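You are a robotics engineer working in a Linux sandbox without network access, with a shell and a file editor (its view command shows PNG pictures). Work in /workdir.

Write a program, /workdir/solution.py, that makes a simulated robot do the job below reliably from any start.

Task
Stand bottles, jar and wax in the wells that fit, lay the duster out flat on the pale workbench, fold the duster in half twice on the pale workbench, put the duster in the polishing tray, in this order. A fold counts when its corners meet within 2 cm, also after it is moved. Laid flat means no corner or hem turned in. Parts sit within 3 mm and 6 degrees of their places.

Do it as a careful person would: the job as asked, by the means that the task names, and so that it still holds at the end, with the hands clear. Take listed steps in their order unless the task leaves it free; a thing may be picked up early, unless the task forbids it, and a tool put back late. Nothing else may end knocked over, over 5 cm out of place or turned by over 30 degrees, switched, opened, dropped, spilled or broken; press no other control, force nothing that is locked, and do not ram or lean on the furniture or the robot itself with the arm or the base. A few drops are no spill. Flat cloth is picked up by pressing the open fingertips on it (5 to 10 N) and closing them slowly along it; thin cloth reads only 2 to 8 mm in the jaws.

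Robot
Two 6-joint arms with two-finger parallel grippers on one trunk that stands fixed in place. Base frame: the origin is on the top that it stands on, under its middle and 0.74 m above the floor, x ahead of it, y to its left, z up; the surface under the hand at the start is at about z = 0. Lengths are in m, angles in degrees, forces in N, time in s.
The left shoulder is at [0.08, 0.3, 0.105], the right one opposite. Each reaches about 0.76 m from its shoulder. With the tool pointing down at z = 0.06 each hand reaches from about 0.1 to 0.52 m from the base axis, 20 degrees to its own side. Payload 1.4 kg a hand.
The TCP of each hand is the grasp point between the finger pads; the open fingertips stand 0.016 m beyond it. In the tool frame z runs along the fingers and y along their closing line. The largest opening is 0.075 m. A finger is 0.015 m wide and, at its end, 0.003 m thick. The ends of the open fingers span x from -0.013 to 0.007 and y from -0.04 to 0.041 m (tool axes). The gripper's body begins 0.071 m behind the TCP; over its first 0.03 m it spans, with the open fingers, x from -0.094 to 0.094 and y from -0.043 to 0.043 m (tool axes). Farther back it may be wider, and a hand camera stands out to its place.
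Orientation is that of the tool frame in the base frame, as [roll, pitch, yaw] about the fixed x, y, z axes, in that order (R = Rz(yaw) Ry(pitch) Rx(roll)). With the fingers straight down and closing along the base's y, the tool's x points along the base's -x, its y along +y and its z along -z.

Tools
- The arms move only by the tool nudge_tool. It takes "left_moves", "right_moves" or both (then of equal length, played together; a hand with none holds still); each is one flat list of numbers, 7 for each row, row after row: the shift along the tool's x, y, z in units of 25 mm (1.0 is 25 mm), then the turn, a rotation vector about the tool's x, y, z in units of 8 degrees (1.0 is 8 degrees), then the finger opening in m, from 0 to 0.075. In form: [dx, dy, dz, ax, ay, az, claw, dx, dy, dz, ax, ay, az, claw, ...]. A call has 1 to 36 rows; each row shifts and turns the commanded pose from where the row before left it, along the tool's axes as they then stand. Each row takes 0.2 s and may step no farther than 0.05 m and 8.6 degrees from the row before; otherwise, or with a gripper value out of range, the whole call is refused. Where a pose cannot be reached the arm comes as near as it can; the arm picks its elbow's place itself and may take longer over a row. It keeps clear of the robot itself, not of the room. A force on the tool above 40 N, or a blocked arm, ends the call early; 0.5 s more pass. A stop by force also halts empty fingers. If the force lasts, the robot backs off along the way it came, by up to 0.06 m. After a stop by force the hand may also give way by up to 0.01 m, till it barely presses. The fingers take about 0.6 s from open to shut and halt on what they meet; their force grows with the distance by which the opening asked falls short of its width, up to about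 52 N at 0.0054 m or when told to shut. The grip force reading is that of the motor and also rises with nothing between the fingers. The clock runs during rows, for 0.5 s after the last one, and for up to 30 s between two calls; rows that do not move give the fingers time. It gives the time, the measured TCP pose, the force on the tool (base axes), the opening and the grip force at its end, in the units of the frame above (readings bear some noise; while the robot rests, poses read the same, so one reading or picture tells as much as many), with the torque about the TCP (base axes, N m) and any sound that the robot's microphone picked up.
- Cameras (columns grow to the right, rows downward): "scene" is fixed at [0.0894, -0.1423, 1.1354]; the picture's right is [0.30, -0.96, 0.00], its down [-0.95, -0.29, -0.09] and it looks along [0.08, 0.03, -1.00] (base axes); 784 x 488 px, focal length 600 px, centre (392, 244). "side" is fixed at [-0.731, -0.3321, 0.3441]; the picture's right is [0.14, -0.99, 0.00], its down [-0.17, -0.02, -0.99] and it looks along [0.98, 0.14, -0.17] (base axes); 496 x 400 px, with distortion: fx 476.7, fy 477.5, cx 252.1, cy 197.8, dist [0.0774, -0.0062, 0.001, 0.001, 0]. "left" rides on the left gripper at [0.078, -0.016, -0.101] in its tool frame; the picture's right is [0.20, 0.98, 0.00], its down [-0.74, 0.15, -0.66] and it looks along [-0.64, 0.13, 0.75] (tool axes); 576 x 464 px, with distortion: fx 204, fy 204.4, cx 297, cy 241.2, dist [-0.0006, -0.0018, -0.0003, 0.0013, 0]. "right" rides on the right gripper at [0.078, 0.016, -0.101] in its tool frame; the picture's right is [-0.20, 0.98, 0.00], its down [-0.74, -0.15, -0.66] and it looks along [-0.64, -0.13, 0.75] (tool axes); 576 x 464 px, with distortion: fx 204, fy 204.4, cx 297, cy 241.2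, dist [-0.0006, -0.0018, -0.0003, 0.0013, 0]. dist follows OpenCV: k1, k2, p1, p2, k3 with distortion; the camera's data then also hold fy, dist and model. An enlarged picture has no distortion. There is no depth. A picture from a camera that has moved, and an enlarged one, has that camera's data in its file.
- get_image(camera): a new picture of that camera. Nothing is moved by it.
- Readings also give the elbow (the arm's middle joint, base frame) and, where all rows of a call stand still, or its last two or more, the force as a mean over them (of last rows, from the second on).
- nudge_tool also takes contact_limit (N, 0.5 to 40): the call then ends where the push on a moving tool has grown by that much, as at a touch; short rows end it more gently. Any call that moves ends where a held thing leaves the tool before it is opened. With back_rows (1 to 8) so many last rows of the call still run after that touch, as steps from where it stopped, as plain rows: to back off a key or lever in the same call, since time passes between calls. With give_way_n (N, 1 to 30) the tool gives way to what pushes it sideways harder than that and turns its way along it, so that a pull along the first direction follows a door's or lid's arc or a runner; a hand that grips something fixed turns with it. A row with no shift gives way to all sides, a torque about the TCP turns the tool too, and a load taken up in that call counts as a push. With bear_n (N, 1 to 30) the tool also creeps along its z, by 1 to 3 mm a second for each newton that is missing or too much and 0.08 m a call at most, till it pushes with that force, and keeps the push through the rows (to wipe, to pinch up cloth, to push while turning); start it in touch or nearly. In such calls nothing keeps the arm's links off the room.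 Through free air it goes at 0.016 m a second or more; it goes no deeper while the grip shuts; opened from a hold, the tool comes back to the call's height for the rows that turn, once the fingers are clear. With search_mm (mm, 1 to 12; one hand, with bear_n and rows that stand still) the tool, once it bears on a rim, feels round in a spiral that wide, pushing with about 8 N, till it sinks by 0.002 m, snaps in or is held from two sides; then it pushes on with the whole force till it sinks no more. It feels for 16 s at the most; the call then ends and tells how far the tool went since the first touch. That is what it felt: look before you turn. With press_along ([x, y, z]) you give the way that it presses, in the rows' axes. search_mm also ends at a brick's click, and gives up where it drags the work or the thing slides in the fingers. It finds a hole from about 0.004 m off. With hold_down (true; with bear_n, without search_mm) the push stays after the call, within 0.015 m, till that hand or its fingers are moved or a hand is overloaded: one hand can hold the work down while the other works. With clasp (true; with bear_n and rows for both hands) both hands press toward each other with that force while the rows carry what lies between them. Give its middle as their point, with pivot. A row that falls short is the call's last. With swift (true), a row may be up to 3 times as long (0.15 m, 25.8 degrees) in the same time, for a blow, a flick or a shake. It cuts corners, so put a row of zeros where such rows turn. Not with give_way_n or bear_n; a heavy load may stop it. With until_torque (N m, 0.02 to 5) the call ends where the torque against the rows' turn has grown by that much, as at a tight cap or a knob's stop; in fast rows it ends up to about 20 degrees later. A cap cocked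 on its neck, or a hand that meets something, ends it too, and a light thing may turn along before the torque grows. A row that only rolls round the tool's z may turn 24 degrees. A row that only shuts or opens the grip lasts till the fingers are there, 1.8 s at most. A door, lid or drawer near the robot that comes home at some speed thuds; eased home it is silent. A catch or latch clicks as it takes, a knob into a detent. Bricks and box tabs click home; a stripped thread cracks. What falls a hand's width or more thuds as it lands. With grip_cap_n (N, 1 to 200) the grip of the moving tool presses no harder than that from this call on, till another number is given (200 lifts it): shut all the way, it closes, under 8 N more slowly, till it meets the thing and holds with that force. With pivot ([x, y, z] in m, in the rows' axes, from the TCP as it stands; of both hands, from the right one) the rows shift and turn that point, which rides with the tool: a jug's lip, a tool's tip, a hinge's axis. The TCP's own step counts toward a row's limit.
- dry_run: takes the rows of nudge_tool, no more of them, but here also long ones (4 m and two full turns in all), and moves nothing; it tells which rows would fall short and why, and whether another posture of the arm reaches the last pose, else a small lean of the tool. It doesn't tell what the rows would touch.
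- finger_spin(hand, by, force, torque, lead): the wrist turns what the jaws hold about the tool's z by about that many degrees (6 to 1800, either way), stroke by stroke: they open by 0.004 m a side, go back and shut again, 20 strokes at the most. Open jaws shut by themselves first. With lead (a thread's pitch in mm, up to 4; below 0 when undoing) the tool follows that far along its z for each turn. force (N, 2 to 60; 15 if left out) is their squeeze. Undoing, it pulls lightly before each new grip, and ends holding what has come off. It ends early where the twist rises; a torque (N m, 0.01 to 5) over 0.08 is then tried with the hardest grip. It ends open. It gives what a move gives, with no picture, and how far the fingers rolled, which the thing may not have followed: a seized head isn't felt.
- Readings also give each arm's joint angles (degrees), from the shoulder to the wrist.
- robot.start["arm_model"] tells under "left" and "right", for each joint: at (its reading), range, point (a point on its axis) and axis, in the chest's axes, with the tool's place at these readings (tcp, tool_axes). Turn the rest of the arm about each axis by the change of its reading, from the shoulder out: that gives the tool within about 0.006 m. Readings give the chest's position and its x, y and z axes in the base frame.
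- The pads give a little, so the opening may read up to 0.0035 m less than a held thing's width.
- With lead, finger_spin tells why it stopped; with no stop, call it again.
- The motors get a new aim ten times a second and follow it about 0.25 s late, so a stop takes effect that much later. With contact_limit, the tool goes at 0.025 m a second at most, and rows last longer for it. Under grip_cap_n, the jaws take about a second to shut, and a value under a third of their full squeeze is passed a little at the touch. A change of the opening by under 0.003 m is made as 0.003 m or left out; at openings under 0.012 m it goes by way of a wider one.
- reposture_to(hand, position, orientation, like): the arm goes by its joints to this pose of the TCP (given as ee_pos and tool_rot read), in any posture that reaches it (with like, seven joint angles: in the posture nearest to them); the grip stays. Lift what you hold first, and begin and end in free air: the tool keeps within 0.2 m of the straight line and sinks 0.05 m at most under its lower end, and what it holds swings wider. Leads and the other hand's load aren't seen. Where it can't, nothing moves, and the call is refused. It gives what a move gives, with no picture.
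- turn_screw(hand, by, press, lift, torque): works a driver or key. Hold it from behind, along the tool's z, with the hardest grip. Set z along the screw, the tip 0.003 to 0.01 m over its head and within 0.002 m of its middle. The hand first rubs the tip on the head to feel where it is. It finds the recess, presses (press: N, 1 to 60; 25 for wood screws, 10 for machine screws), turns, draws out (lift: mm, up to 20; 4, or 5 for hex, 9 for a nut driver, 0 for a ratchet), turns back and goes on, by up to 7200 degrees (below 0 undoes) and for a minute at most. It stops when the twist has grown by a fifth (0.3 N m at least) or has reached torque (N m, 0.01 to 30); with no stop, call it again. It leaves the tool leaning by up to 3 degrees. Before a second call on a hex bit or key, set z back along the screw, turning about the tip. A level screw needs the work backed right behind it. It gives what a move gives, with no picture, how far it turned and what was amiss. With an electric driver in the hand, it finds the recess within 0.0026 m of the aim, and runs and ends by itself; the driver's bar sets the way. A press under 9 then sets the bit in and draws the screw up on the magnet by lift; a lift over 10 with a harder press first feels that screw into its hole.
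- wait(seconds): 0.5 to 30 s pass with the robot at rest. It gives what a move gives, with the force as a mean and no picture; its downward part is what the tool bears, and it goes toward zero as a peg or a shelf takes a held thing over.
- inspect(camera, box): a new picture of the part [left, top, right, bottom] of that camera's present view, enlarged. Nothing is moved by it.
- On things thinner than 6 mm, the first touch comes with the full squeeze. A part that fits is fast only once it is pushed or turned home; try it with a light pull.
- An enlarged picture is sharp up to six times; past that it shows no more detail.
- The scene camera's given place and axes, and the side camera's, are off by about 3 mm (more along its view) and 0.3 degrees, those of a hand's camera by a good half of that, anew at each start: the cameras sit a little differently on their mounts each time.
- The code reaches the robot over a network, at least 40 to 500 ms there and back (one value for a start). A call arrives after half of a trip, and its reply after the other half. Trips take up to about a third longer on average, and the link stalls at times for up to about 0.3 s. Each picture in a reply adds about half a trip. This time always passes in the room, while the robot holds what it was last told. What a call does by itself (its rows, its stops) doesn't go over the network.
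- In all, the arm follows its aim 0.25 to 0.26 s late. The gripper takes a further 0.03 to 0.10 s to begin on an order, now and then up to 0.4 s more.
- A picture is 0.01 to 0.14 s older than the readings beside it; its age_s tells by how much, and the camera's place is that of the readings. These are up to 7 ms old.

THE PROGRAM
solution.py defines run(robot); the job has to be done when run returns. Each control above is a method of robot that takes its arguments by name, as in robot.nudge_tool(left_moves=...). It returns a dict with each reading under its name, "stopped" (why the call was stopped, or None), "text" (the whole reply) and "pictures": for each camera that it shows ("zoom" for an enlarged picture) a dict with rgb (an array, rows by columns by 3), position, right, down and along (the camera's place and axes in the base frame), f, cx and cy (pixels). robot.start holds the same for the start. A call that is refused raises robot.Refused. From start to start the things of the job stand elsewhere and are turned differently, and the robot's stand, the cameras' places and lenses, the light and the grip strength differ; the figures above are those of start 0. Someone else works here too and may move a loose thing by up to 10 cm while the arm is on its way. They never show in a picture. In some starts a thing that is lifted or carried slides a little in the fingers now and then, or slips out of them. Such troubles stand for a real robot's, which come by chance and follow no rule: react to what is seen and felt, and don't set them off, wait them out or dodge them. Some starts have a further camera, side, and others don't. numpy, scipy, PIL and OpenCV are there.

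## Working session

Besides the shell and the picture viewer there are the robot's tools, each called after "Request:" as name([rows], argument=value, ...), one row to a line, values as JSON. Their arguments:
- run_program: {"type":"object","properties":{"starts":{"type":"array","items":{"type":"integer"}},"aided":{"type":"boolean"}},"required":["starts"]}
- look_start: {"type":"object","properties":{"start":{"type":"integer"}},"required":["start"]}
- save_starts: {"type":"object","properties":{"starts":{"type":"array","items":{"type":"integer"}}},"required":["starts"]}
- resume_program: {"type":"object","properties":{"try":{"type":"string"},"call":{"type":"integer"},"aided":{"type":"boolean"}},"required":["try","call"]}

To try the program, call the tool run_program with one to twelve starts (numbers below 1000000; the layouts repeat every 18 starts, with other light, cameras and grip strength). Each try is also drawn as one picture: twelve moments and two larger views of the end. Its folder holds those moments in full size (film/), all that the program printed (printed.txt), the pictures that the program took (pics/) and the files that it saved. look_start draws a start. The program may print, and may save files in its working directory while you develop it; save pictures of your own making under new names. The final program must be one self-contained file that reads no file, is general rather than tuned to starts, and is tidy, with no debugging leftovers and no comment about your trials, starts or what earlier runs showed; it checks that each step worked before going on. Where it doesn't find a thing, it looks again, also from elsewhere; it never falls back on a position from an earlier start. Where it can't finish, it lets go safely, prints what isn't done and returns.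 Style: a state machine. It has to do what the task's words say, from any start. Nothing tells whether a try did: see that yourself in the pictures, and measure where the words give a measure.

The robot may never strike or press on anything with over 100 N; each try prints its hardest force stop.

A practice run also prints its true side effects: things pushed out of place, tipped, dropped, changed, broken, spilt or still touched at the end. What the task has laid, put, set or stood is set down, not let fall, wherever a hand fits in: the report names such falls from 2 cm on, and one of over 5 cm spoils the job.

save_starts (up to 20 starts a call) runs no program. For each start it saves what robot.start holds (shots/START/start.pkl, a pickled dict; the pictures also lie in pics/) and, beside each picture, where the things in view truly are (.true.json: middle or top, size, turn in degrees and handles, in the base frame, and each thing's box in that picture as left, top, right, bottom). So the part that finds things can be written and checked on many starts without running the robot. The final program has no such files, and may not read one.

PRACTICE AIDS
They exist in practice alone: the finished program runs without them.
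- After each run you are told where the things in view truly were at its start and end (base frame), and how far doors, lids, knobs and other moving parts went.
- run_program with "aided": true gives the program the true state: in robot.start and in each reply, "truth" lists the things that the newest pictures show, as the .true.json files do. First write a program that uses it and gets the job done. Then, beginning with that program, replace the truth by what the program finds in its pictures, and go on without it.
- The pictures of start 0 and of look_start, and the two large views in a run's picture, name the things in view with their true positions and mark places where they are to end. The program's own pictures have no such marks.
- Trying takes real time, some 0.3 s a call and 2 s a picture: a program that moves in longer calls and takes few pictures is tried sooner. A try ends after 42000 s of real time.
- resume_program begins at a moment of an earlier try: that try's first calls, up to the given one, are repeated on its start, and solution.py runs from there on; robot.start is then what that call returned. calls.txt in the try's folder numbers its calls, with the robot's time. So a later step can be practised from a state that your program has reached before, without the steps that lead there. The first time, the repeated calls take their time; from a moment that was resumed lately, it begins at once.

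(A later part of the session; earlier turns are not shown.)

```bash
cd /workdir; cat parts/85_fold.py
```

```text
# ------------------------------------------- folding the duster and putting it away

HALF, HEM_DEPTH, HEM_STEP, TWO_LAYERS = SIDE / 2, 0.032, 0.002, 0.0015
STRIP_X, STRIP_END, FOLD_EDGE_Y = 0.215, 0.37, 0.01
SCOOP_TILT, SCOOP_WIDTH, SCOOP_DEPTH, HEM_INSET = 60, 0.029, 0.021, 0.013
RIDGE_DEPTH, RIDGE_LEAN, SCOOP_INSET, JAMMED = 0.067, 44, 0.006, 0.005
FOLD_WIDTH, FOLD_DEPTH, FOUR_LAYERS, WIPING = 0.04, 0.024, 0.002, 0.019
ROLLING, STEADY, DRAWING, FREE, FIXED = (3, 4, 14), (2, 6, 4), (2, 6, 10), (10, 10, 10), (0.01, 0.01, 0.01)


def is_flat(outline):
    return outline.share > 0.92 and Sheet(outline).fits(SIDE, SIDE, 0.012, 0.012, 0.009)


def is_strip(outline):
    return Sheet(outline).fits(SIDE, HALF, 0.012, 0.009, 0.01)


def is_packet(outline):
    return Sheet(outline).fits(HALF, HALF, 0.022, 0.012, 0.016)


class End:
    """The side of the folded duster that lies toward the tray: its corners, and the ways along it and into the cloth."""

    def __init__(self, outline, side, corners=None):
        corners = Sheet(outline).corners if corners is None else np.array(corners)
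        self.inner, self.outer = sorted(corners[np.argsort(side * corners[:, 1])[:2]], key=lambda corner: corner[0])
        self.outline, self.along = outline, unit(self.outer - self.inner)
        self.yaw = heading(self.along)
        self.inward = side * toward(self.yaw + 90)

    def tunnel(self, cam):
        """What a hand picture shows of a tunnel near the outer corner: the place of its mouth, that corner, and its height."""
        insets, heights = np.arange(-0.012, 0.1, 0.0005), np.arange(-0.018, 0.034, 0.0005)
        feet = self.outer - insets[:, None] * self.along
        wall = np.dstack(np.broadcast_arrays(feet[:, :1], feet[:, 1:], heights))
        yellow = tints(sample(cam["rgb"], project(cam, wall)), 0.8)[2]
        wood, weave = np.median(yellow[:, :8]), np.median(yellow[insets > 0.06, -30:])
        cloth = (yellow - np.minimum.accumulate(yellow, 1) > (weave - wood) / 2) & (yellow > wood - 0.03)
        span = np.flatnonzero(cloth[:, heights < 0.02].any(1))
        if len(span) < 100:
            return self.outer, self.outer, 0.0
        edge = ndimage.uniform_filter1d(ndimage.median_filter(heights[cloth[span].argmax(1)], 7), 11)
        sides = np.array([np.minimum.accumulate(edge), np.minimum.accumulate(edge[::-1])[::-1]])
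        clear = edge - sides.max(0)
        k = int(np.median(np.flatnonzero(clear >= 0.6 * clear.max())))
        level, places = sides[:, k].mean(), feet[span[[k, 0]]]
        return *(places + (level - 0.001) * (places - cam["position"][:2]) / (cam["position"][2] - level)), clear.max()


class Wish:
    """Where a hand's fingertips are to be, and the tool axes liked there.

    Give tells how readily the hand turns away from these: about the vertical, the closing line and the tool's x.
    """

    def __init__(self, arm, place, R, width=0.0, give=ROLLING):
        self.arm, self.place, self.R, self.width, self.give = arm, place, R, width, np.array(give, float)

    def pitched(self, angle):
        """The turns that swing the fingertips outward by about that angle."""
        turn = self.R.T @ vec(toward(self.arm.bearing(self.place) - 90), 0) * angle
        return vec(0, turn[1], turn[0]) / self.give * (self.give > 1)

    def pose(self, turns):
        a, b, c = turns * self.give
        R = rot_z(a) @ self.R @ rot_y(b) @ rot_x(c)
        return self.place - R @ FINGERTIP, R


def grant(room, stations):
    """For each station's wishes, the nearest poses that the arms can take side by side."""
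    def lacks(wishes, turns):
        parts, balls = [], []
        for wish, own in zip(wishes, turns.reshape(-1, 3)):
            q = wish.arm.joints_for(*wish.pose(own))
            gap = room.clearance(wish.arm, q, wish.width, touching=True, others=False)
            parts += [6 - np.minimum(q - JOINT_LOW, JOINT_HIGH - q), 7 - 1000 * gap]
            balls.append(wish.arm.spheres(q, wish.width))
        return np.maximum(vec(*parts, 32 - 1000 * ball_gap(*balls) if len(balls) == 2 else 0), 0)

    def best(wishes, firsts):
        fits = [least_squares(lambda x: vec(x - 5, 3 * lacks(wishes, x - 5)), first + 5, max_nfev=60, xtol=1e-4, ftol=1e-3)
                for first in firsts]
        return min(fits, key=lambda fit: fit.cost).x - 5

    course, turns, random = [], None, np.random.default_rng(0)
    for wishes in stations:
        if turns is not None:
            turns = best(wishes, [turns])
        if turns is None or lacks(wishes, turns).max() > 1:
            turns = best(wishes, [vec(*(wish.pitched(angle) for wish in wishes)) + random.normal(0, 1, 3 * len(wishes))
                                  for angle in range(0, 81, 8)])
        if lacks(wishes, turns).max() > 3:
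            raise Setback(f"the hands cannot get to {np.round(wishes[0].place, 2)}")
        course.append([wish.pose(own) for wish, own in zip(wishes, turns.reshape(-1, 3))])
    return course


class Folder:
    """Folds the duster by lifting it along the line of the fold and laying it down, and draws it into the tray."""

    def __init__(self, hands):
        self.hands, self.room, self.rig = hands, hands.room, hands.rig
        self.side = self.room.open_side
        self.near, self.far = self.rig.arms[::self.side]
        self.ridges = itertools.cycle(((0.014, 0.053), (0.016, 0.05), (0.012, 0.051)))

    def fold_sheet(self, outline):
        """The first fold: it leaves a strip that lies across the robot's front with its open edge away."""
        hands, arms = self.hands, self.rig.arms
        right, left = Sheet(outline).ends(vec(0, 1))
        along = unit(left - right)
        spots = outline.on_check_line(left - 0.015 * along, -along), outline.on_check_line(right + 0.015 * along, along)
        turn, span = heading(spots[0] - spots[1]) - 90, dist(*spots) + 0.004
        pinches = hands.together(*(hands.pinches(arm, spot, turn - 90 * arm.side, PINCH) for arm, spot in zip(arms, spots)))
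        if pinches is None:
            raise Setback("the middles of the duster's sides are out of reach")
        hands.take(pinches)
        hands.carry(arms, [bar(np.mean(spots, 0), 0.19, span, (-90, 90), turn)], 0.02)
        stations = (0.29, 0.19), (0.3, 0.16), (0.12, 0.07), (0.05, 0.025), (0, 0.008)
        hands.carry(arms, [bar(vec(STRIP_X + x, 0.025 * self.side), z, span, (-90, 90)) for x, z in stations])
        hands.let_go(arms, 0.02)

    def come_over(self, pinch):
        """Bring a hand over its spot, from the side if the other already holds the cloth and has to tilt away."""
        arm, other = pinch.arm, self.rig.other(pinch.arm)
        approach, neighbour = [(0, 0.065)], []
        if other.holding:
            place = vec(other.tip()[:2], 0.02)
            aside = grant(self.room, [[Wish(other, place, other.aimed()[1]),
                                       Wish(arm, vec(pinch.spot, 0.012), pinch.R, pinch.width, FIXED)]])[0][0]
            other.follow([aside], step=0.015)
            other.settle(*aside)
            approach, neighbour = [(0, 0.05), (0.03, 0.07), (0.08, 0.09)], [Wish(other, place, aside[1], give=FIXED)]
        wishes = [Wish(arm, vec(pinch.spot + [0, arm.side * y], z), pinch.R, pinch.width, FREE) for y, z in approach]
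        first, *rest = [poses[0] for poses in grant(self.room, [[wish, *neighbour] for wish in wishes])[::-1]]
        self.room.travel(arm, arm.joints_for(*first), pinch.width)
        if rest and arm.follow(rest, step=0.015):
            raise Setback(f"the {arm.name} hand met something on its way")

    def hem_pinch(self, arm, end, place):
        """The upright pinch that has one finger on the bench and one on the cloth, and gathers the edge toward that."""
        width = HEM_DEPTH + 0.009
        spot = end.outline.edge_from(place, end.inward) + (HEM_DEPTH - width / 2) * end.inward
        for lean in sorted(range(-12, 13, 3), key=abs):
            pinch = Pinch(arm, spot, end.yaw, lean, width, end.inward * width / 2, HEM_STEP)
            if slack(arm.joints_for(*pinch.pose(0.022))) > 3:
                return pinch
        raise Setback(f"the {arm.name} hand cannot stand upright on the duster")

    def grip_hem(self, pinch):
        arm = pinch.arm
        if arm.follow([pinch.pose(0.02)], step=0.015):
            raise Setback("the fingers met something on their way down")
        arm.settle(*pinch.pose(0.02))
        arm.follow([pinch.pose(0.009)], step=0.008)
        self.hands.stroke([pinch], closing(pinch.width, pace=0.0031, dwell=2), 8)
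        self.hands.clamp([pinch], 0.014)
        if arm.reading("width") > JAMMED:
            self.hands.undo([pinch])
            raise Setback("the hem rolled up in the fingers")

    def raise_ridge(self, end):
        """Stroke the open edge inward so that both layers stand up in a ridge, and hold that, leaning away from the end."""
        inset, width = next(self.ridges)
        spot = end.outline.edge_from(end.outer + RIDGE_DEPTH * end.inward, -end.along) - (inset + OPEN / 2) * end.along
        pinches = [Pinch(self.near, spot, end.yaw - 90 * self.side, lean, OPEN, -OPEN / 2 * end.along) for lean in np.linspace(0, RIDGE_LEAN, 9)]
        self.hands.come_down(pinches[:1])
        self.hands.stroke(pinches[:1], closing(OPEN, width, 0.0033, 2), 8)
        self.pin([(pinch, width) for pinch in pinches])
        return pinches[-1]

    def pin(self, steps):
        """Keep bearing on the cloth while a hand goes through these pinches and openings, and afterwards."""
        (pinches, widths), arm = zip(*steps, *steps[-1:] * 2), steps[0][0].arm
        (p, R), rock = arm.aimed(), 0.004 * np.sin(np.radians([pinch.lean for pinch in pinches]))
        heights = (p + R @ FINGERTIP)[2] + rock - rock[0]
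        path = [arm.joints_for(*pinch.pose(z, 1 - width / OPEN)) for pinch, z, width in zip(pinches, heights, widths)]
        arm.play(path, widths, bear_n=6, press_along=downward(pinches), hold_down=True)
        arm.holding = True

    def smooth_ridge(self, pinch):
        self.pin([(pinch, width) for width in np.linspace(pinch.arm.width, OPEN, 8)])

    def unpin(self, pinch):
        pinch.arm.follow([pinch.pose(z) for z in (0.03, 0.08)], step=0.015)
        pinch.arm.holding = False

    def spatula(self, end, place, depth, z, width=SCOOP_WIDTH):
        """The tilted pose whose lower fingertip lies at a height, so deep in the strip from a place on its end."""
        R = upright(end.yaw) @ rot_x(-SCOOP_TILT * self.side)
        return vec(place + depth * end.inward, z) + np.sign(R[2, 1]) * R[:, 1] * width / 2 - R @ FINGERTIP, R

    def find_mouth(self, end):
        arm = self.far
        self.room.travel(arm, arm.joints_for(*self.spatula(end, end.outer + 0.01 * end.along, -0.035, 0.035)), SCOOP_WIDTH)
        return end.tunnel(hand_close_up(self.rig, arm, [vec(end.outer - inset * end.along, z) for inset in (-0.012, 0.1) for z in (-0.018, 0.034)]))

    def stoop(self, pose):
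        """Bring the tilted hand's lower fingertip down to the bench, just short of the cloth."""
        arm = self.far
        arm.follow([pose(-0.02, 0.012, arm.width), pose(-0.014, 0.003, arm.width)], step=0.012)
        arm.settle(*pose(-0.014, 0.003, arm.width))

    def scoop(self, end):
        """Slip a finger under a ridge, smooth that again, slide the finger out to the open corner, and take both layers there."""
        arm, ridge = self.far, self.raise_ridge(end)
        mouth, corner, height = self.find_mouth(end)
        if height < 0.007:
            self.smooth_ridge(ridge)
            self.unpin(ridge)
            raise Setback("the corner's two layers did not stand up")
        pose = functools.partial(self.spatula, end, mouth)
        self.stoop(pose)
        arm.follow([pose(SCOOP_DEPTH, 0.003)], step=0.006)
        self.smooth_ridge(ridge)
        pose = functools.partial(self.spatula, end, corner + ((end.outer - corner) @ end.along - SCOOP_INSET - 0.006) * end.along)
        arm.follow([pose(SCOOP_DEPTH, 0.006)], step=0.004)
        self.mark("in")
        self.bite(pose, SCOOP_DEPTH, 0.006, ridge, TWO_LAYERS)

    def bite(self, pose, depth, z, pin, thickness):
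        """Close the tilted hand on its lower finger, take the pinning hand away, and check that all layers are held."""
        arm, width = self.far, self.far.width
        widths = vec(np.arange(width - 0.005, 0.0125, -0.005), 0, 0, 0)
        arm.play([arm.joints_for(*pose(depth, z + 0.15 * (width - w), w)) for w in widths], widths)
        arm.hold(rows=2, grip_cap_n=40)
        self.unpin(pin)
        arm.follow([pose(depth, 0.022, 0)], step=0.01, grip_cap_n=200)
        self.mark("shut")
        arm.holding = arm.reading("width") > thickness
        if not arm.holding:
            arm.follow([pose(depth, 0.008, 0)])
            arm.follow([pose(-0.02, 0.008, 0.02)], step=0.008, width=0.02)
            raise Setback("the fingers did not get all layers")

    def mark(self, tag):
        pass

    def release(self, arms, course):
        """Open the fingers a little while moving on, so that they wipe the held edge flat."""
        paths = lines(arms, course, 0.006, 7.5)
        self.rig.play(arms, paths, np.minimum(0.013 + 0.01 * np.arange(len(paths[0])), WIPING))
        for arm in arms:
            arm.holding = False

    def holding_end(self, grips, stations):
        """The poses of both hands for stations of the held end of the strip.

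        A grip is how far from the open corner a hand holds the cloth, along the end and into the strip. A station
        is the place of that corner, the end's heading, the slope down which the cloth runs, the opening, and the hands' rolls.
        """
        def wish(arm, corner, yaw, slope, width, rolls):
            inset, depth = grips[arm]
            run = vec(np.cos(np.radians(slope)) * self.side * toward(yaw + 90), -np.sin(np.radians(slope)))
            return Wish(arm, corner - vec(inset * toward(yaw), 0) + depth * run, upright(yaw) @ rot_x(self.side * rolls[arm is self.far]),
                        width, STEADY if arm is self.far else ROLLING)

        return grant(self.room, [[wish(arm, *station) for arm in self.rig.arms] for station in stations])

    def lying_corner(self, expected, inward, views):
        """A corner of the strip that opens toward a heading, the heading of the strip's end there, and the outline that shows it.

        A view is an arm, for its hand camera, or None for the scene camera.
        """
        low, high = expected - [0.1, 0.13], expected + [0.08, 0.13]
        for arm in views:
            cam = hand_picture(self.rig, arm) if arm else self.rig.close_up("scene", self.rig.scene, patch(low, high))
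            outline = outline_in(self.room, cam, low, high)
            for tip in outline.tips() if outline else ():
                if dist(tip.place, expected) < 0.05 and abs(wrap(tip.inward - inward)) < 25:
                    flanks = [outline.rim[(tip.index + way * np.arange(5, 55)) % len(outline.rim)] for way in (1, -1)]
                    edge = min(flanks, key=lambda flank: flank[:, 0].std())
                    return tip.place, wrap(heading(np.linalg.svd(edge - edge.mean(0))[2][1]), 180), outline
        return expected, 0.0, None

    def take_end(self, end):
        """Take the strip's end by both corners; gives that end as it then lies, and where on it the hands hold."""
        self.scoop(end)
        self.come_over(self.hem_pinch(self.near, end, end.inner + HEM_INSET * end.along))
        inner, _, outline = self.lying_corner(end.inner, end.yaw + 45 * self.side, (self.near, None))
        if outline is None:
            raise Setback("the strip's closed corner is not to be seen")
        depth = SCOOP_DEPTH + 0.002
        end = End(outline, self.side, [inner, self.far.tip()[:2] + SCOOP_INSET * end.along - depth * end.inward])
        hem = self.hem_pinch(self.near, end, inner + HEM_INSET * end.along)
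        self.grip_hem(hem)
        return end, {self.far: (SCOOP_INSET, depth), self.near: ((end.outer - hem.end) @ end.along + 0.003, HEM_DEPTH)}

    def fold_strip(self, outline):
        """The second fold: draw one end of the strip up toward the tray, and lay it back on the other end."""
        hands, arms, side = self.hands, self.rig.arms, self.side
        end, grips = self.take_end(End(outline, side))
        (x, y), top = end.outer, -0.19 * side
        lift = self.holding_end(grips, [(vec(x, y + (top - y) * share, z), end.yaw * (1 - share), slope, 0, rolls) for share, z, slope, rolls in (
            (0.02, 0.04, 15, (0, -55)), (0.2, 0.08, 30, (10, -45)), (0.5, 0.13, 40, (20, -35)), (0.8, 0.165, 50, (30, -20)), (1, 0.18, 55, (40, -10)))])
        hands.run(arms, lines(arms, lift + lift[-1:] * 2, 0.015, 7.5))
        self.mark("raised")
        corner, yaw, _ = self.lying_corner(vec(x, top + 0.26 * side), -135 * side, (None, self.far))
        ahead = side * toward(yaw + 90)
        lay = [(0.004 - z, z, 90, 0) for z in (0.176, 0.135, 0.095, 0.058)] + [(-0.008, 0.027, 150, 0), (0, 0.012, 180, 0)]
        leave = [(run, z, 180, WIPING) for run, z in ((0.011, 0.012), (0.045, 0.01), (0.06, 0.055))]
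        course = self.holding_end(grips, [(vec(corner + run * ahead, z), yaw, slope, width, (45, 0)) for run, z, slope, width in lay + leave])
        hands.run(arms, lines(arms, course[:-3], 0.011, 7.5))
        self.release(arms, course[-3:])

    def misplacement(self, sheet):
        """The way from where the packet lies to its place beside the tray's free floor."""
        x, y = sheet.ends(vec(0, self.side))[0]
        return vec(self.room.tray.to_base(vec(FREE_FLOOR, 0))[0] - x, self.side * FOLD_EDGE_Y - y)

    def push(self, spot, yaw, way):
        """Slide the folded duster under the fingertips of one hand."""
        pinch = next(self.hands.pinches(self.near, spot, yaw, OPEN, way), None)
        if pinch is None:
            raise Setback("the folded duster is out of reach")
        self.hands.push([pinch])

    def take_fold(self, fold, middle):
        """Hold the packet down with one hand, and slip a finger of the other under the middle of its fold."""
        arm, pin = self.far, Pinch(self.near, middle + 0.075 * fold.inward, fold.yaw - 90 * self.side, RIDGE_LEAN, OPEN)
        self.hands.come_down([pin])
        self.pin([(pin, OPEN)] * 6)
        pose = functools.partial(self.spatula, fold, middle)
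        self.room.travel(arm, arm.joints_for(*pose(-0.035, 0.035, FOLD_WIDTH)), FOLD_WIDTH)
        self.stoop(pose)
        depths = vec([-0.014] * 5, np.linspace(-0.014, FOLD_DEPTH + 0.01, 13), np.linspace(FOLD_DEPTH + 0.01, FOLD_DEPTH, 4))
        arm.play([arm.joints_for(*pose(depth, 0.002, FOLD_WIDTH)) for depth in depths], bear_n=3,
                 press_along=(arm.aimed()[1].T @ -UP).tolist())
        self.mark("in")
        self.bite(pose, FOLD_DEPTH, 0.004, pin, FOUR_LAYERS)

    def draw_into_tray(self, outline):
        """Take the packet by its fold, draw it over the rim, and lay it on the tray's floor."""
        arm, side, fold = self.far, self.side, End(outline, self.side)
        middle = outline.edge_from((fold.inner + fold.outer) / 2, fold.inward)
        x, y = self.room.tray.to_base(vec(FREE_FLOOR, 0))[:2] * [1, side]
        draw = [(0.2, 0.065, -45), (0.12, 0.075, -35), (0.03, 0.07, -15), (-0.025, 0.05, 0), (-0.048, 0.03, 5), (-0.056, 0.02, 5)]
        leave = [(-0.064, 0.028, 5), (-0.076, 0.036, 5), (-0.082, 0.05, 5), (-0.082, 0.09, 5)]
        course = grant(self.room, [[Wish(arm, vec(middle, 0.045), upright(fold.yaw) @ rot_x(-55 * side), 0, DRAWING)]] + [
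            [Wish(arm, vec(x, (y + run) * side, z), upright(0) @ rot_x(roll * side), WIPING, DRAWING)] for run, z, roll in draw + leave])
        self.take_fold(fold, middle)
        self.hands.run([arm], lines([arm], course[:-4], 0.015, 7.5))
        self.release([arm], course[-4:])
```

```bash
cd /workdir; cat parts/70_hands.py parts/80_spread.py
```

```text
# ---------------------------------------------------------- handling the duster

HOVER, ELBOW_EASY = 0.05, 38


class Pinch:
    """A way to pinch cloth: where the open fingertips come down, and the hand's drift in closing.

    With a step, the finger toward which the hand drifts stands that much higher than the other.
    """

    def __init__(self, arm, spot, yaw, lean, width, drift=(0, 0), step=0.0):
        self.arm, self.spot, self.yaw, self.lean, self.width, self.step = arm, spot, yaw, lean, width, step
        self.R, self.drift = attitude(yaw, lean), vec(drift, 0)
        self.end = spot + self.drift[:2]

    def pose(self, height=0.0, closed=0.0):
        """The tool's pose with the fingertips at a height and closed by a share of the way."""
        R = rot(np.cross(unit(self.drift), UP) * np.degrees(self.step / max(self.width * (1 - closed), 0.02))) @ self.R
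        return vec(self.spot, height) + closed * self.drift - R @ FINGERTIP, R

    def postures(self):
        """Joint angles and openings: hovering, set down, and shut."""
        return [(self.arm.joints_for(*self.pose(z, closed)), self.width * (1 - closed)) for z, closed in ((HOVER, 0), (0, 0), (0, 1))]

    def balls(self):
        return [self.arm.spheres(q, width) for q, width in self.postures]


def closing(width, end=0.0, pace=0.004, dwell=1):
    """Openings, row by row, for pressing, then closing slowly; the last bit is one step, as the gripper needs."""
    return [width] * 10 + list(np.arange(width, max(end, 0.013) - 0.0005, -pace).repeat(dwell)) + [end] * (1 if end else 4)


def downward(pinches):
    """The way down in the axes of the hands that make these pinches."""
    return unit(sum(pinch.R.T @ -UP for pinch in pinches)).tolist()


class Hands:
    """Pinching, carrying and laying cloth with one arm or both."""

    def __init__(self, room):
        self.room, self.rig = room, room.rig

    def holders(self):
        return [arm for arm in self.rig.arms if arm.holding]

    def pinches(self, arm, spot, yaw, width, drift=(0, 0)):
        """The pinches on a spot that an arm can make, by their lean about the closing line, upright first."""
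        if self.room.tray.in_the_way(spot + np.outer([-0.5, 0, 0.5], width * toward(yaw + 90))):
            return
        for lean in sorted(range(-45, 46, 5), key=abs):
            pinch = Pinch(arm, spot, yaw, lean, width, drift)
            if all(slack(q) > 3 for q, _ in pinch.postures) and all(
                    self.room.clearance(arm, q, w, touching=True, others=False) > 0.004 for q, w in pinch.postures):
                yield pinch

    @staticmethod
    def apart(both):
        return all(ball_gap(a, b) > 0.028 for a, b in itertools.product(*(pinch.balls for pinch in both)))

    def together(self, left, right):
        """Of the pinches open to the two hands, the most upright two that keep the arms apart, or None."""
        return next(filter(self.apart, sorted(itertools.product(left, right), key=lambda both: sum(p.lean ** 2 for p in both))), None)

    def come_down(self, pinches):
        """Bring the open fingertips to just above the cloth."""
        rig, arms = self.rig, [pinch.arm for pinch in pinches]
        for pinch in pinches:
            self.room.make_way(pinch.arm, [q for q, _ in pinch.postures])
        for pinch in pinches:
            self.room.travel(pinch.arm, pinch.postures[0][0], pinch.width)
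        rig.settle(arms, [pinch.pose(HOVER) for pinch in pinches], 0.004)
        if rig.follow(arms, [[pinch.pose(0.025) for pinch in pinches]], step=0.015):
            raise Setback("the fingers met something on their way down")
        rig.settle(arms, [pinch.pose(0.025) for pinch in pinches])
        rig.follow(arms, [[pinch.pose(0.007) for pinch in pinches]], step=0.008)

    def take(self, pinches):
        """Press the open fingertips on the cloth and close them slowly."""
        self.come_down(pinches)
        self.stroke(pinches, closing(pinches[0].width), 7)
        self.clamp(pinches, 0.008)

    def clamp(self, pinches, lift):
        """Squeeze with the full force, lift a little, and check that there is cloth between the fingers."""
        rig, arms = self.rig, [pinch.arm for pinch in pinches]
        rig.hold(arms, rows=2, grip_cap_n=40)
        rig.rise(arms, lift, grip_cap_n=200)
        for arm, pinch in zip(arms, pinches):
            arm.attitude, arm.holding = (pinch.yaw, pinch.lean), arm.reading("width") > 0.001
        if not all(arm.holding for arm in arms):
            self.undo(pinches)
            rig.rise(arms, 0.04)
            raise Setback("a pinch took no cloth")

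    def press(self, pinches, shares, widths, force):
        """Bear on the bench while the hands go through shares of their drift, with these openings."""
        arms = [pinch.arm for pinch in pinches]
        heights = [(p + R @ FINGERTIP)[2] for p, R in (arm.aimed() for arm in arms)]
        paths = [[pinch.arm.joints_for(*pinch.pose(z, share)) for share in shares] for pinch, z in zip(pinches, heights)]
        return self.rig.play(arms, paths, widths, bear_n=force, press_along=downward(pinches))

    def stroke(self, pinches, widths, force):
        """Bear on the bench while the opening runs through the widths and the hands drift along."""
        widths = np.array(widths)
        for _ in range(4):
            if not self.press(pinches, 1 - widths / pinches[0].width, widths, force):
                break
            widths = widths[abs(widths - np.mean([pinch.arm.reading("width") for pinch in pinches])).argmin():]

    def undo(self, pinches):
        """Undo pinches on the bench: the opening fingers spread the gathered cloth again."""
        width = pinches[0].width
        self.rig.follow([pinch.arm for pinch in pinches], [[pinch.pose(0.006, 1) for pinch in pinches]], step=0.008)
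        self.stroke(pinches, [0.0] * 8 + list(np.arange(0.013, width, 0.004)) + [width] * 2, 5)
        for pinch in pinches:
            pinch.arm.holding = False

    def push(self, pinches):
        """Slide lying cloth under the open fingertips, as far as the pinches drift."""
        self.come_down(pinches)
        steps = np.linspace(0, 1, 3 + int(np.linalg.norm(pinches[0].drift) / 0.008))
        self.press(pinches, vec([0] * 9, steps, 1, 1), None, 5)
        self.rig.rise([pinch.arm for pinch in pinches], 0.04)

    def let_go(self, arms, width=0.03):
        self.rig.hold(arms, width, 2)
        for arm in arms:
            arm.holding = False
        self.rig.rise(arms, 0.04)

    def pose(self, arm, tip, roll, lean, liked=0):
        """The pose with the fingertips at a place whose outward pitch is nearest to the liked one."""
        for pitch in sorted(range(-30, 100, 2), key=lambda pitch: abs(pitch - liked)):
            R = rot_z(arm.bearing(tip)) @ rot_y(-pitch) @ attitude(roll, lean)
            q = arm.joints_for(tip - R @ FINGERTIP, R)
            if slack(q) > 4 and q[2] > ELBOW_EASY and self.room.clearance(arm, q, 0.0, touching=True, others=False) > 0.004:
                return tip - R @ FINGERTIP, R
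        raise Setback(f"the {arm.name} hand cannot get to {np.round(tip, 2)}")

    def course(self, arms, stations):
        """The arms' poses, a short way apart, through stations that give (x, y, z, yaw, lean) for each fingertip."""
        stops = np.array([[vec(at[:3], wrap(at[3] - arm.bearing(at)), at[4]) for arm, at in zip(arms, station)]
                          for station in stations])
        poses = []
        for last, move in zip(stops, np.diff(stops, axis=0)):
            count = int(1 + max(np.linalg.norm(move[:, :3], axis=1).max() / 0.05, abs(move[:, 3]).max() / 15))
            for k in range(1, count + 1):
                poses.append(self.poses(arms, last + move * k / count))
        return poses

    def poses(self, arms, stop):
        """Poses for (x, y, z, roll, lean) of each hand; two hands pitch as far as it takes to keep them apart."""
        for pitch in range(0, 61, 6):
            poses = [self.pose(arm, at[:3], np.clip(at[3], -105, 105), at[4], pitch) for arm, at in zip(arms, stop)]
            if len(arms) == 1 or self.gap([arm.joints_for(*pose) for arm, pose in zip(arms, poses)]) > 0.025:
                return poses
        raise Setback("the arms would meet")

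    def gap(self, joints, width=0.0):
        return ball_gap(*(arm.spheres(q, width) for arm, q in zip(self.rig.arms, joints)))

    def carry(self, arms, stations, step=0.03):
        paths = lines(arms, self.course(arms, [[vec(arm.tip(), arm.attitude) for arm in arms], *stations]), step, 6)
        if len(arms) == 1:
            self.room.make_way(arms[0], paths[0][::3])
        self.run(arms, paths)
        for arm, at in zip(arms, stations[-1]):
            arm.attitude = at[3:]

    def run(self, arms, paths, **options):
        stopped = self.rig.play(arms, paths, **options)
        for arm in arms:
            arm.holding = arm.holding and arm.reading("width") > 0.001
        if stopped or not all(arm.holding for arm in arms):
            raise Setback(stopped or "the duster slipped out of the fingers")

    def shake(self, arms, times):
        """Jerk the hanging cloth up and down so that its tangles drop out."""
        poses = [arm.aimed() for arm in arms]
        drops = (0.06, 0.0) * times + (0.0,) * 4
        self.run(arms, [[arm.joints_for(p - drop * UP, R) for drop in drops] for arm, (p, R) in zip(arms, poses)], swift=True)


# --------------------------------------------------------- spreading the duster

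PINCH, TAUT, NEAR_HEM, HANGING = 0.05, 0.37, 0.145, (0.43, 0.42)


def bar(middle, z, span, yaws, turn=0.0, leans=(0, 0)):
    """A station for both hands, a span apart on a line that is turned from the y axis."""
    return [vec(middle + side * span / 2 * toward(90 + turn), z, yaw + turn, lean)
            for side, yaw, lean in zip((1, -1), yaws, leans)]


class Pair:
    """Two pinches and the way on which they lift the cloth until it hangs across the robot's front."""

    def __init__(self, pinches, turn, centre_y):
        self.pinches, self.turn, self.centre_y = pinches, turn, centre_y
        self.yaws = [pinch.yaw - turn for pinch in pinches]
        line = pinches[0].end - pinches[1].end
        self.span = np.linalg.norm(line) - 0.004
        middle, goal, slant = pinches[1].end + line / 2, vec(0.37, centre_y), wrap(heading(line) - 90)
        self.lift = [bar(middle + (goal - middle) * t, 0.06 + 0.2 * t, self.span, [y + (turn - slant) * (1 - t) for y in self.yaws],
                         slant * (1 - t), [pinch.lean * (1 - t) for pinch in pinches]) for t in np.linspace(0, 1, 5)]

    def at(self, x, z):
        return bar(vec(x, self.centre_y), z, self.span, self.yaws)


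class Spreader:
    """Gets the duster flat by lifting it again and again by two tips of its outline and laying it out."""

    def __init__(self, hands):
        self.hands, self.room, self.rig = hands, hands.room, hands.rig
        self.random = np.random.default_rng(0)
        self.centre_y = 0.03 * self.room.open_side
        self.laid_outward, self.wiped = False, []

    def tip_pinches(self, arm, outline, tip, turn):
        """The pinches that an arm can make at a tip, each with its cost."""
        options = []
        for yaw, cost in ((-90, 0), (-45, 0.5), (0, 0.7), (45, 1.2)):
            yaw = turn + arm.side * yaw
            spot, closing = outline.spot(tip, yaw, PINCH), toward(yaw + 90)
            if spot is not None:
                drift = PINCH / 2 * np.clip(2 * closing @ toward(tip.inward), -1, 1) * closing
                options += [(cost + abs(pinch.lean) / 30 + dist(spot, tip.place) / 0.02, pinch)
                            for pinch in self.hands.pinches(arm, spot, yaw, PINCH, drift)]
        return options

    def plan_pair(self, outline, stretch):
        """The best way for the two hands to take a stretch by its ends, or None."""
        hands, options = self.hands, []
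        for tips in (stretch.ends, stretch.ends[::-1]):
            turn = wrap(heading(tips[0].place - tips[1].place) - 90)
            if abs(turn) < 110:
                choices = [self.tip_pinches(arm, outline, tip, turn) for arm, tip in zip(self.rig.arms, tips)]
                cost = abs(turn) / 45 + 2 * (outline.share > 0.8) * (stretch.outward @ toward(turn) > 0)
                options += [(a + b + cost, turn, left, right) for (a, left), (b, right) in itertools.product(*choices)]
        options = (option for option in sorted(options, key=lambda option: option[0]) if hands.apart(option[2:]))
        for _, turn, *pinches in itertools.islice(options, 4):
            pair = Pair(pinches, turn, self.centre_y)
            try:
                hands.course(self.rig.arms, [[vec(p.end, 0.01, p.yaw, p.lean) for p in pinches], *pair.lift,
                                             *(pair.at(*station) for station in (HANGING, *self.inward_way(), (0.24, 0.03)))])
                return pair
            except Setback:
                continue
        return None

    def corner_wipe(self, outline):
        """The stroke that skims outward over a curled corner of the otherwise flat duster, or None."""
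        sheet = Sheet(outline)
        if outline.share < 0.92 or sheet.side_gap > 0.015 or sheet.corner_gaps.max() > 0.032:
            return None
        for corner, gap in zip(sheet.corners, sheet.corner_gaps):
            if gap > 0.008 and sum(dist(corner, place) < 0.04 for place in self.wiped) < 2:
                arm, out, run = self.rig.arms[int(corner[1] < sheet.middle[1])], unit(corner - sheet.middle), 0.035 + 2 * gap
                strokes = [pinch for turn in (0, 45, -45, 90, -90) for pinch in self.hands.pinches(
                    arm, corner - (run + 0.006) * out, arm.bearing(corner) + turn, 0.0, run * out)]
                if strokes:
                    return min(strokes, key=lambda stroke: abs(stroke.lean))
        return None

    def wipe(self, stroke):
        """Skim a fingertip along the stroke, just above the cloth, and press down at its end."""
        self.wiped.append(stroke.end)
        self.hands.come_down([stroke])
        stroke.arm.settle(*stroke.pose(0.006))
        stroke.arm.follow([stroke.pose(0.006, 1)], step=0.006)
        self.hands.press([stroke], [1] * 8, None, 3)
        self.rig.rise([stroke.arm], 0.04)

    def step(self, outline):
        """Wipe a curled corner flat, or else lift and lay the duster once, in the way that promises most."""
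        def merit(stretch):
            return stretch.merit - 2 * self.laid_outward * stretch.outward[0] + self.random.normal(0, 0.2)

        stroke = self.corner_wipe(outline)
        if stroke:
            return self.wipe(stroke)
        self.wiped = []
        for stretch in sorted(outline.stretches(), key=merit, reverse=True)[:10]:
            pair = self.plan_pair(outline, stretch)
            if pair:
                self.laid_outward = False
                flipped = stretch.outward @ toward(pair.turn) > 0
                self.hands.take(pair.pinches)
                self.hang(pair)
                if flipped and outline.share > 0.7 and pair.span > 0.28:
                    return self.lay_outward(pair)
                return self.lay_inward(pair, not flipped and pair.span > 0.26)
        self.laid_outward = False
        return self.toss(outline)

    def hang(self, pair):
        """Lift the cloth, draw it taut between the hands, and shake it out."""
        hands, arms = self.hands, self.rig.arms
        hands.carry(arms, [*pair.lift, pair.at(*HANGING)])
        reached = pair.span
        while reached > pair.span - 0.015 and pair.span < TAUT:
            pair.span += 0.025
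            hands.carry(arms, [pair.at(*HANGING)])
            reached = dist(arms[0].tip(), arms[1].tip())
        pair.span = min(reached + 0.004, TAUT)
        hands.carry(arms, [pair.at(*HANGING)])
        hands.shake(arms, 3)

    def lay_outward(self, pair):
        """Lay the cloth away from the robot, which leaves its free hem flat and near."""
        end = min(self.room.front - 0.04, 0.56)
        stations = (0.29, 0.36), (0.28, 0.325), (0.42, 0.25), (end, 0.1), (end, 0.02)
        self.hands.carry(self.rig.arms, [pair.at(*station) for station in stations])
        self.hands.let_go(self.rig.arms)
        self.laid_outward = True

    def inward_way(self):
        """Stations (x, z) on which the cloth comes toward the robot over the bench's edge, if there is one."""
        front = self.room.front
        if front > 0.64:
            return (0.63, 0.36), (0.63, 0.325), (0.42, 0.21)
        return (front + 0.06, 0.35), (front + 0.07, 0.2), (front - 0.05, 0.1), (front - 0.15, 0.06)

    def lay_inward(self, pair, gently):
        """Draw the cloth toward the robot, which opens what is folded under."""
        hands, arms, end = self.hands, self.rig.arms, NEAR_HEM + PINCH + 0.008
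        hands.carry(arms, [pair.at(*station) for station in (*self.inward_way(), (end + 0.07, 0.045))])
        landing = gently and hands.together(*(
            hands.pinches(arm, at[:2] - drift, at[3], PINCH, drift) for arm, at, pinch in zip(arms, pair.at(end, 0), pair.pinches)
            for drift in [(rot_z(-pair.turn) @ pinch.drift)[:2]]))
        if landing:
            self.land(landing)
        else:
            hands.carry(arms, [pair.at(end, 0.015)])
            hands.let_go(arms)

    def land(self, pinches):
        """Set held corners down so that they point the right way, unroll them, and draw the hem straight."""
        rig, arms = self.rig, self.rig.arms

        def pose(pinch, back, z, tilt):
            poses = ((vec(pinch.end + [back, 0], z) - R @ FINGERTIP, R) for R in (rot_y(t) @ pinch.R for t in range(tilt, -1, -4)))
            return next((pose for pose in poses if slack(pinch.arm.joints_for(*pose)) > 2), pinch.pose(z, 1))

        stations = (0.022, 0.035, 28), (0.012, 0.01, 28), (0, 0.007, 0)
        self.hands.run(arms, lines(arms, [[pose(pinch, *station) for pinch in pinches] for station in stations], 0.01, 5))
        self.hands.undo(pinches)
        rig.follow(arms, [[(p + [-0.015, arm.side * 0.008, 0], R) for arm in arms for p, R in [arm.aimed()]]], step=0.005,
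                   bear_n=5, press_along=downward(pinches))
        rig.rise(arms, 0.04)
        overhang = NEAR_HEM + SIDE + 0.008 - self.room.front
        if overhang > 0.004:
            self.draw_in(vec(-overhang, -0.4 * overhang * self.room.open_side))

    def draw_in(self, way):
        """Slide the flat cloth toward the robot, where the bench is too short for it."""
        both = self.hands.together(*(
            [pinch for yaw in (0, -45, -90) for pinch in self.hands.pinches(
                arm, vec(NEAR_HEM + 0.05, self.centre_y + arm.side * 0.12), arm.side * yaw, 0.04, way)] for arm in self.rig.arms))
        if both:
            self.hands.push(both)

    def toss(self, outline):
        """Lift the duster with one hand, shake it out, and lay it down between the arms."""
        hands, side = self.hands, 1 if outline.middle[1] > -0.1 * self.room.open_side else -1
        arm = self.rig.arms[side < 0]
        room_for_fingers = np.minimum(outline.depth[outline.mask], 0.03) + np.minimum(self.room.grid.read(self.room.clutter_gap, outline.cells), 0.1) / 3
        merits = room_for_fingers + self.random.uniform(0, 0.006, len(outline.cells))
        pinches = (pinch for spot in outline.cells[np.argsort(-merits)[:4000:40]] for turn in (0, 45, -45, 90, -90)
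                   for pinch in hands.pinches(arm, spot, arm.bearing(spot) + turn, 0.06))
        pinch = next(pinches, None)
        if pinch is None:
            raise Setback("no place on the duster is within reach")
        hands.take([pinch])
        roll, start = pinch.yaw - arm.bearing(pinch.spot), pinch.spot
        raised = arm.axis[:2] + max(arm.radius(start), 0.3) * toward(arm.bearing(start))

        def station(place, z):
            return [vec(place, z, arm.bearing(place) + roll, 0)]

        swing = [arm.axis[:2] + 0.42 * toward(angle) for angle in np.linspace(arm.bearing(start), -50 * side, 5)]
        hands.carry([arm], [[vec(start, 0.12, pinch.yaw, pinch.lean)], station(raised, 0.33), *(station(place, 0.55) for place in swing)])
        hands.shake([arm], 3)
        hands.carry([arm], [station(vec(0.33, self.centre_y + y * side), z) for y, z in ((-0.12, 0.5), (-0.11, 0.3), (0.14, 0.03))])
        hands.let_go([arm])
```

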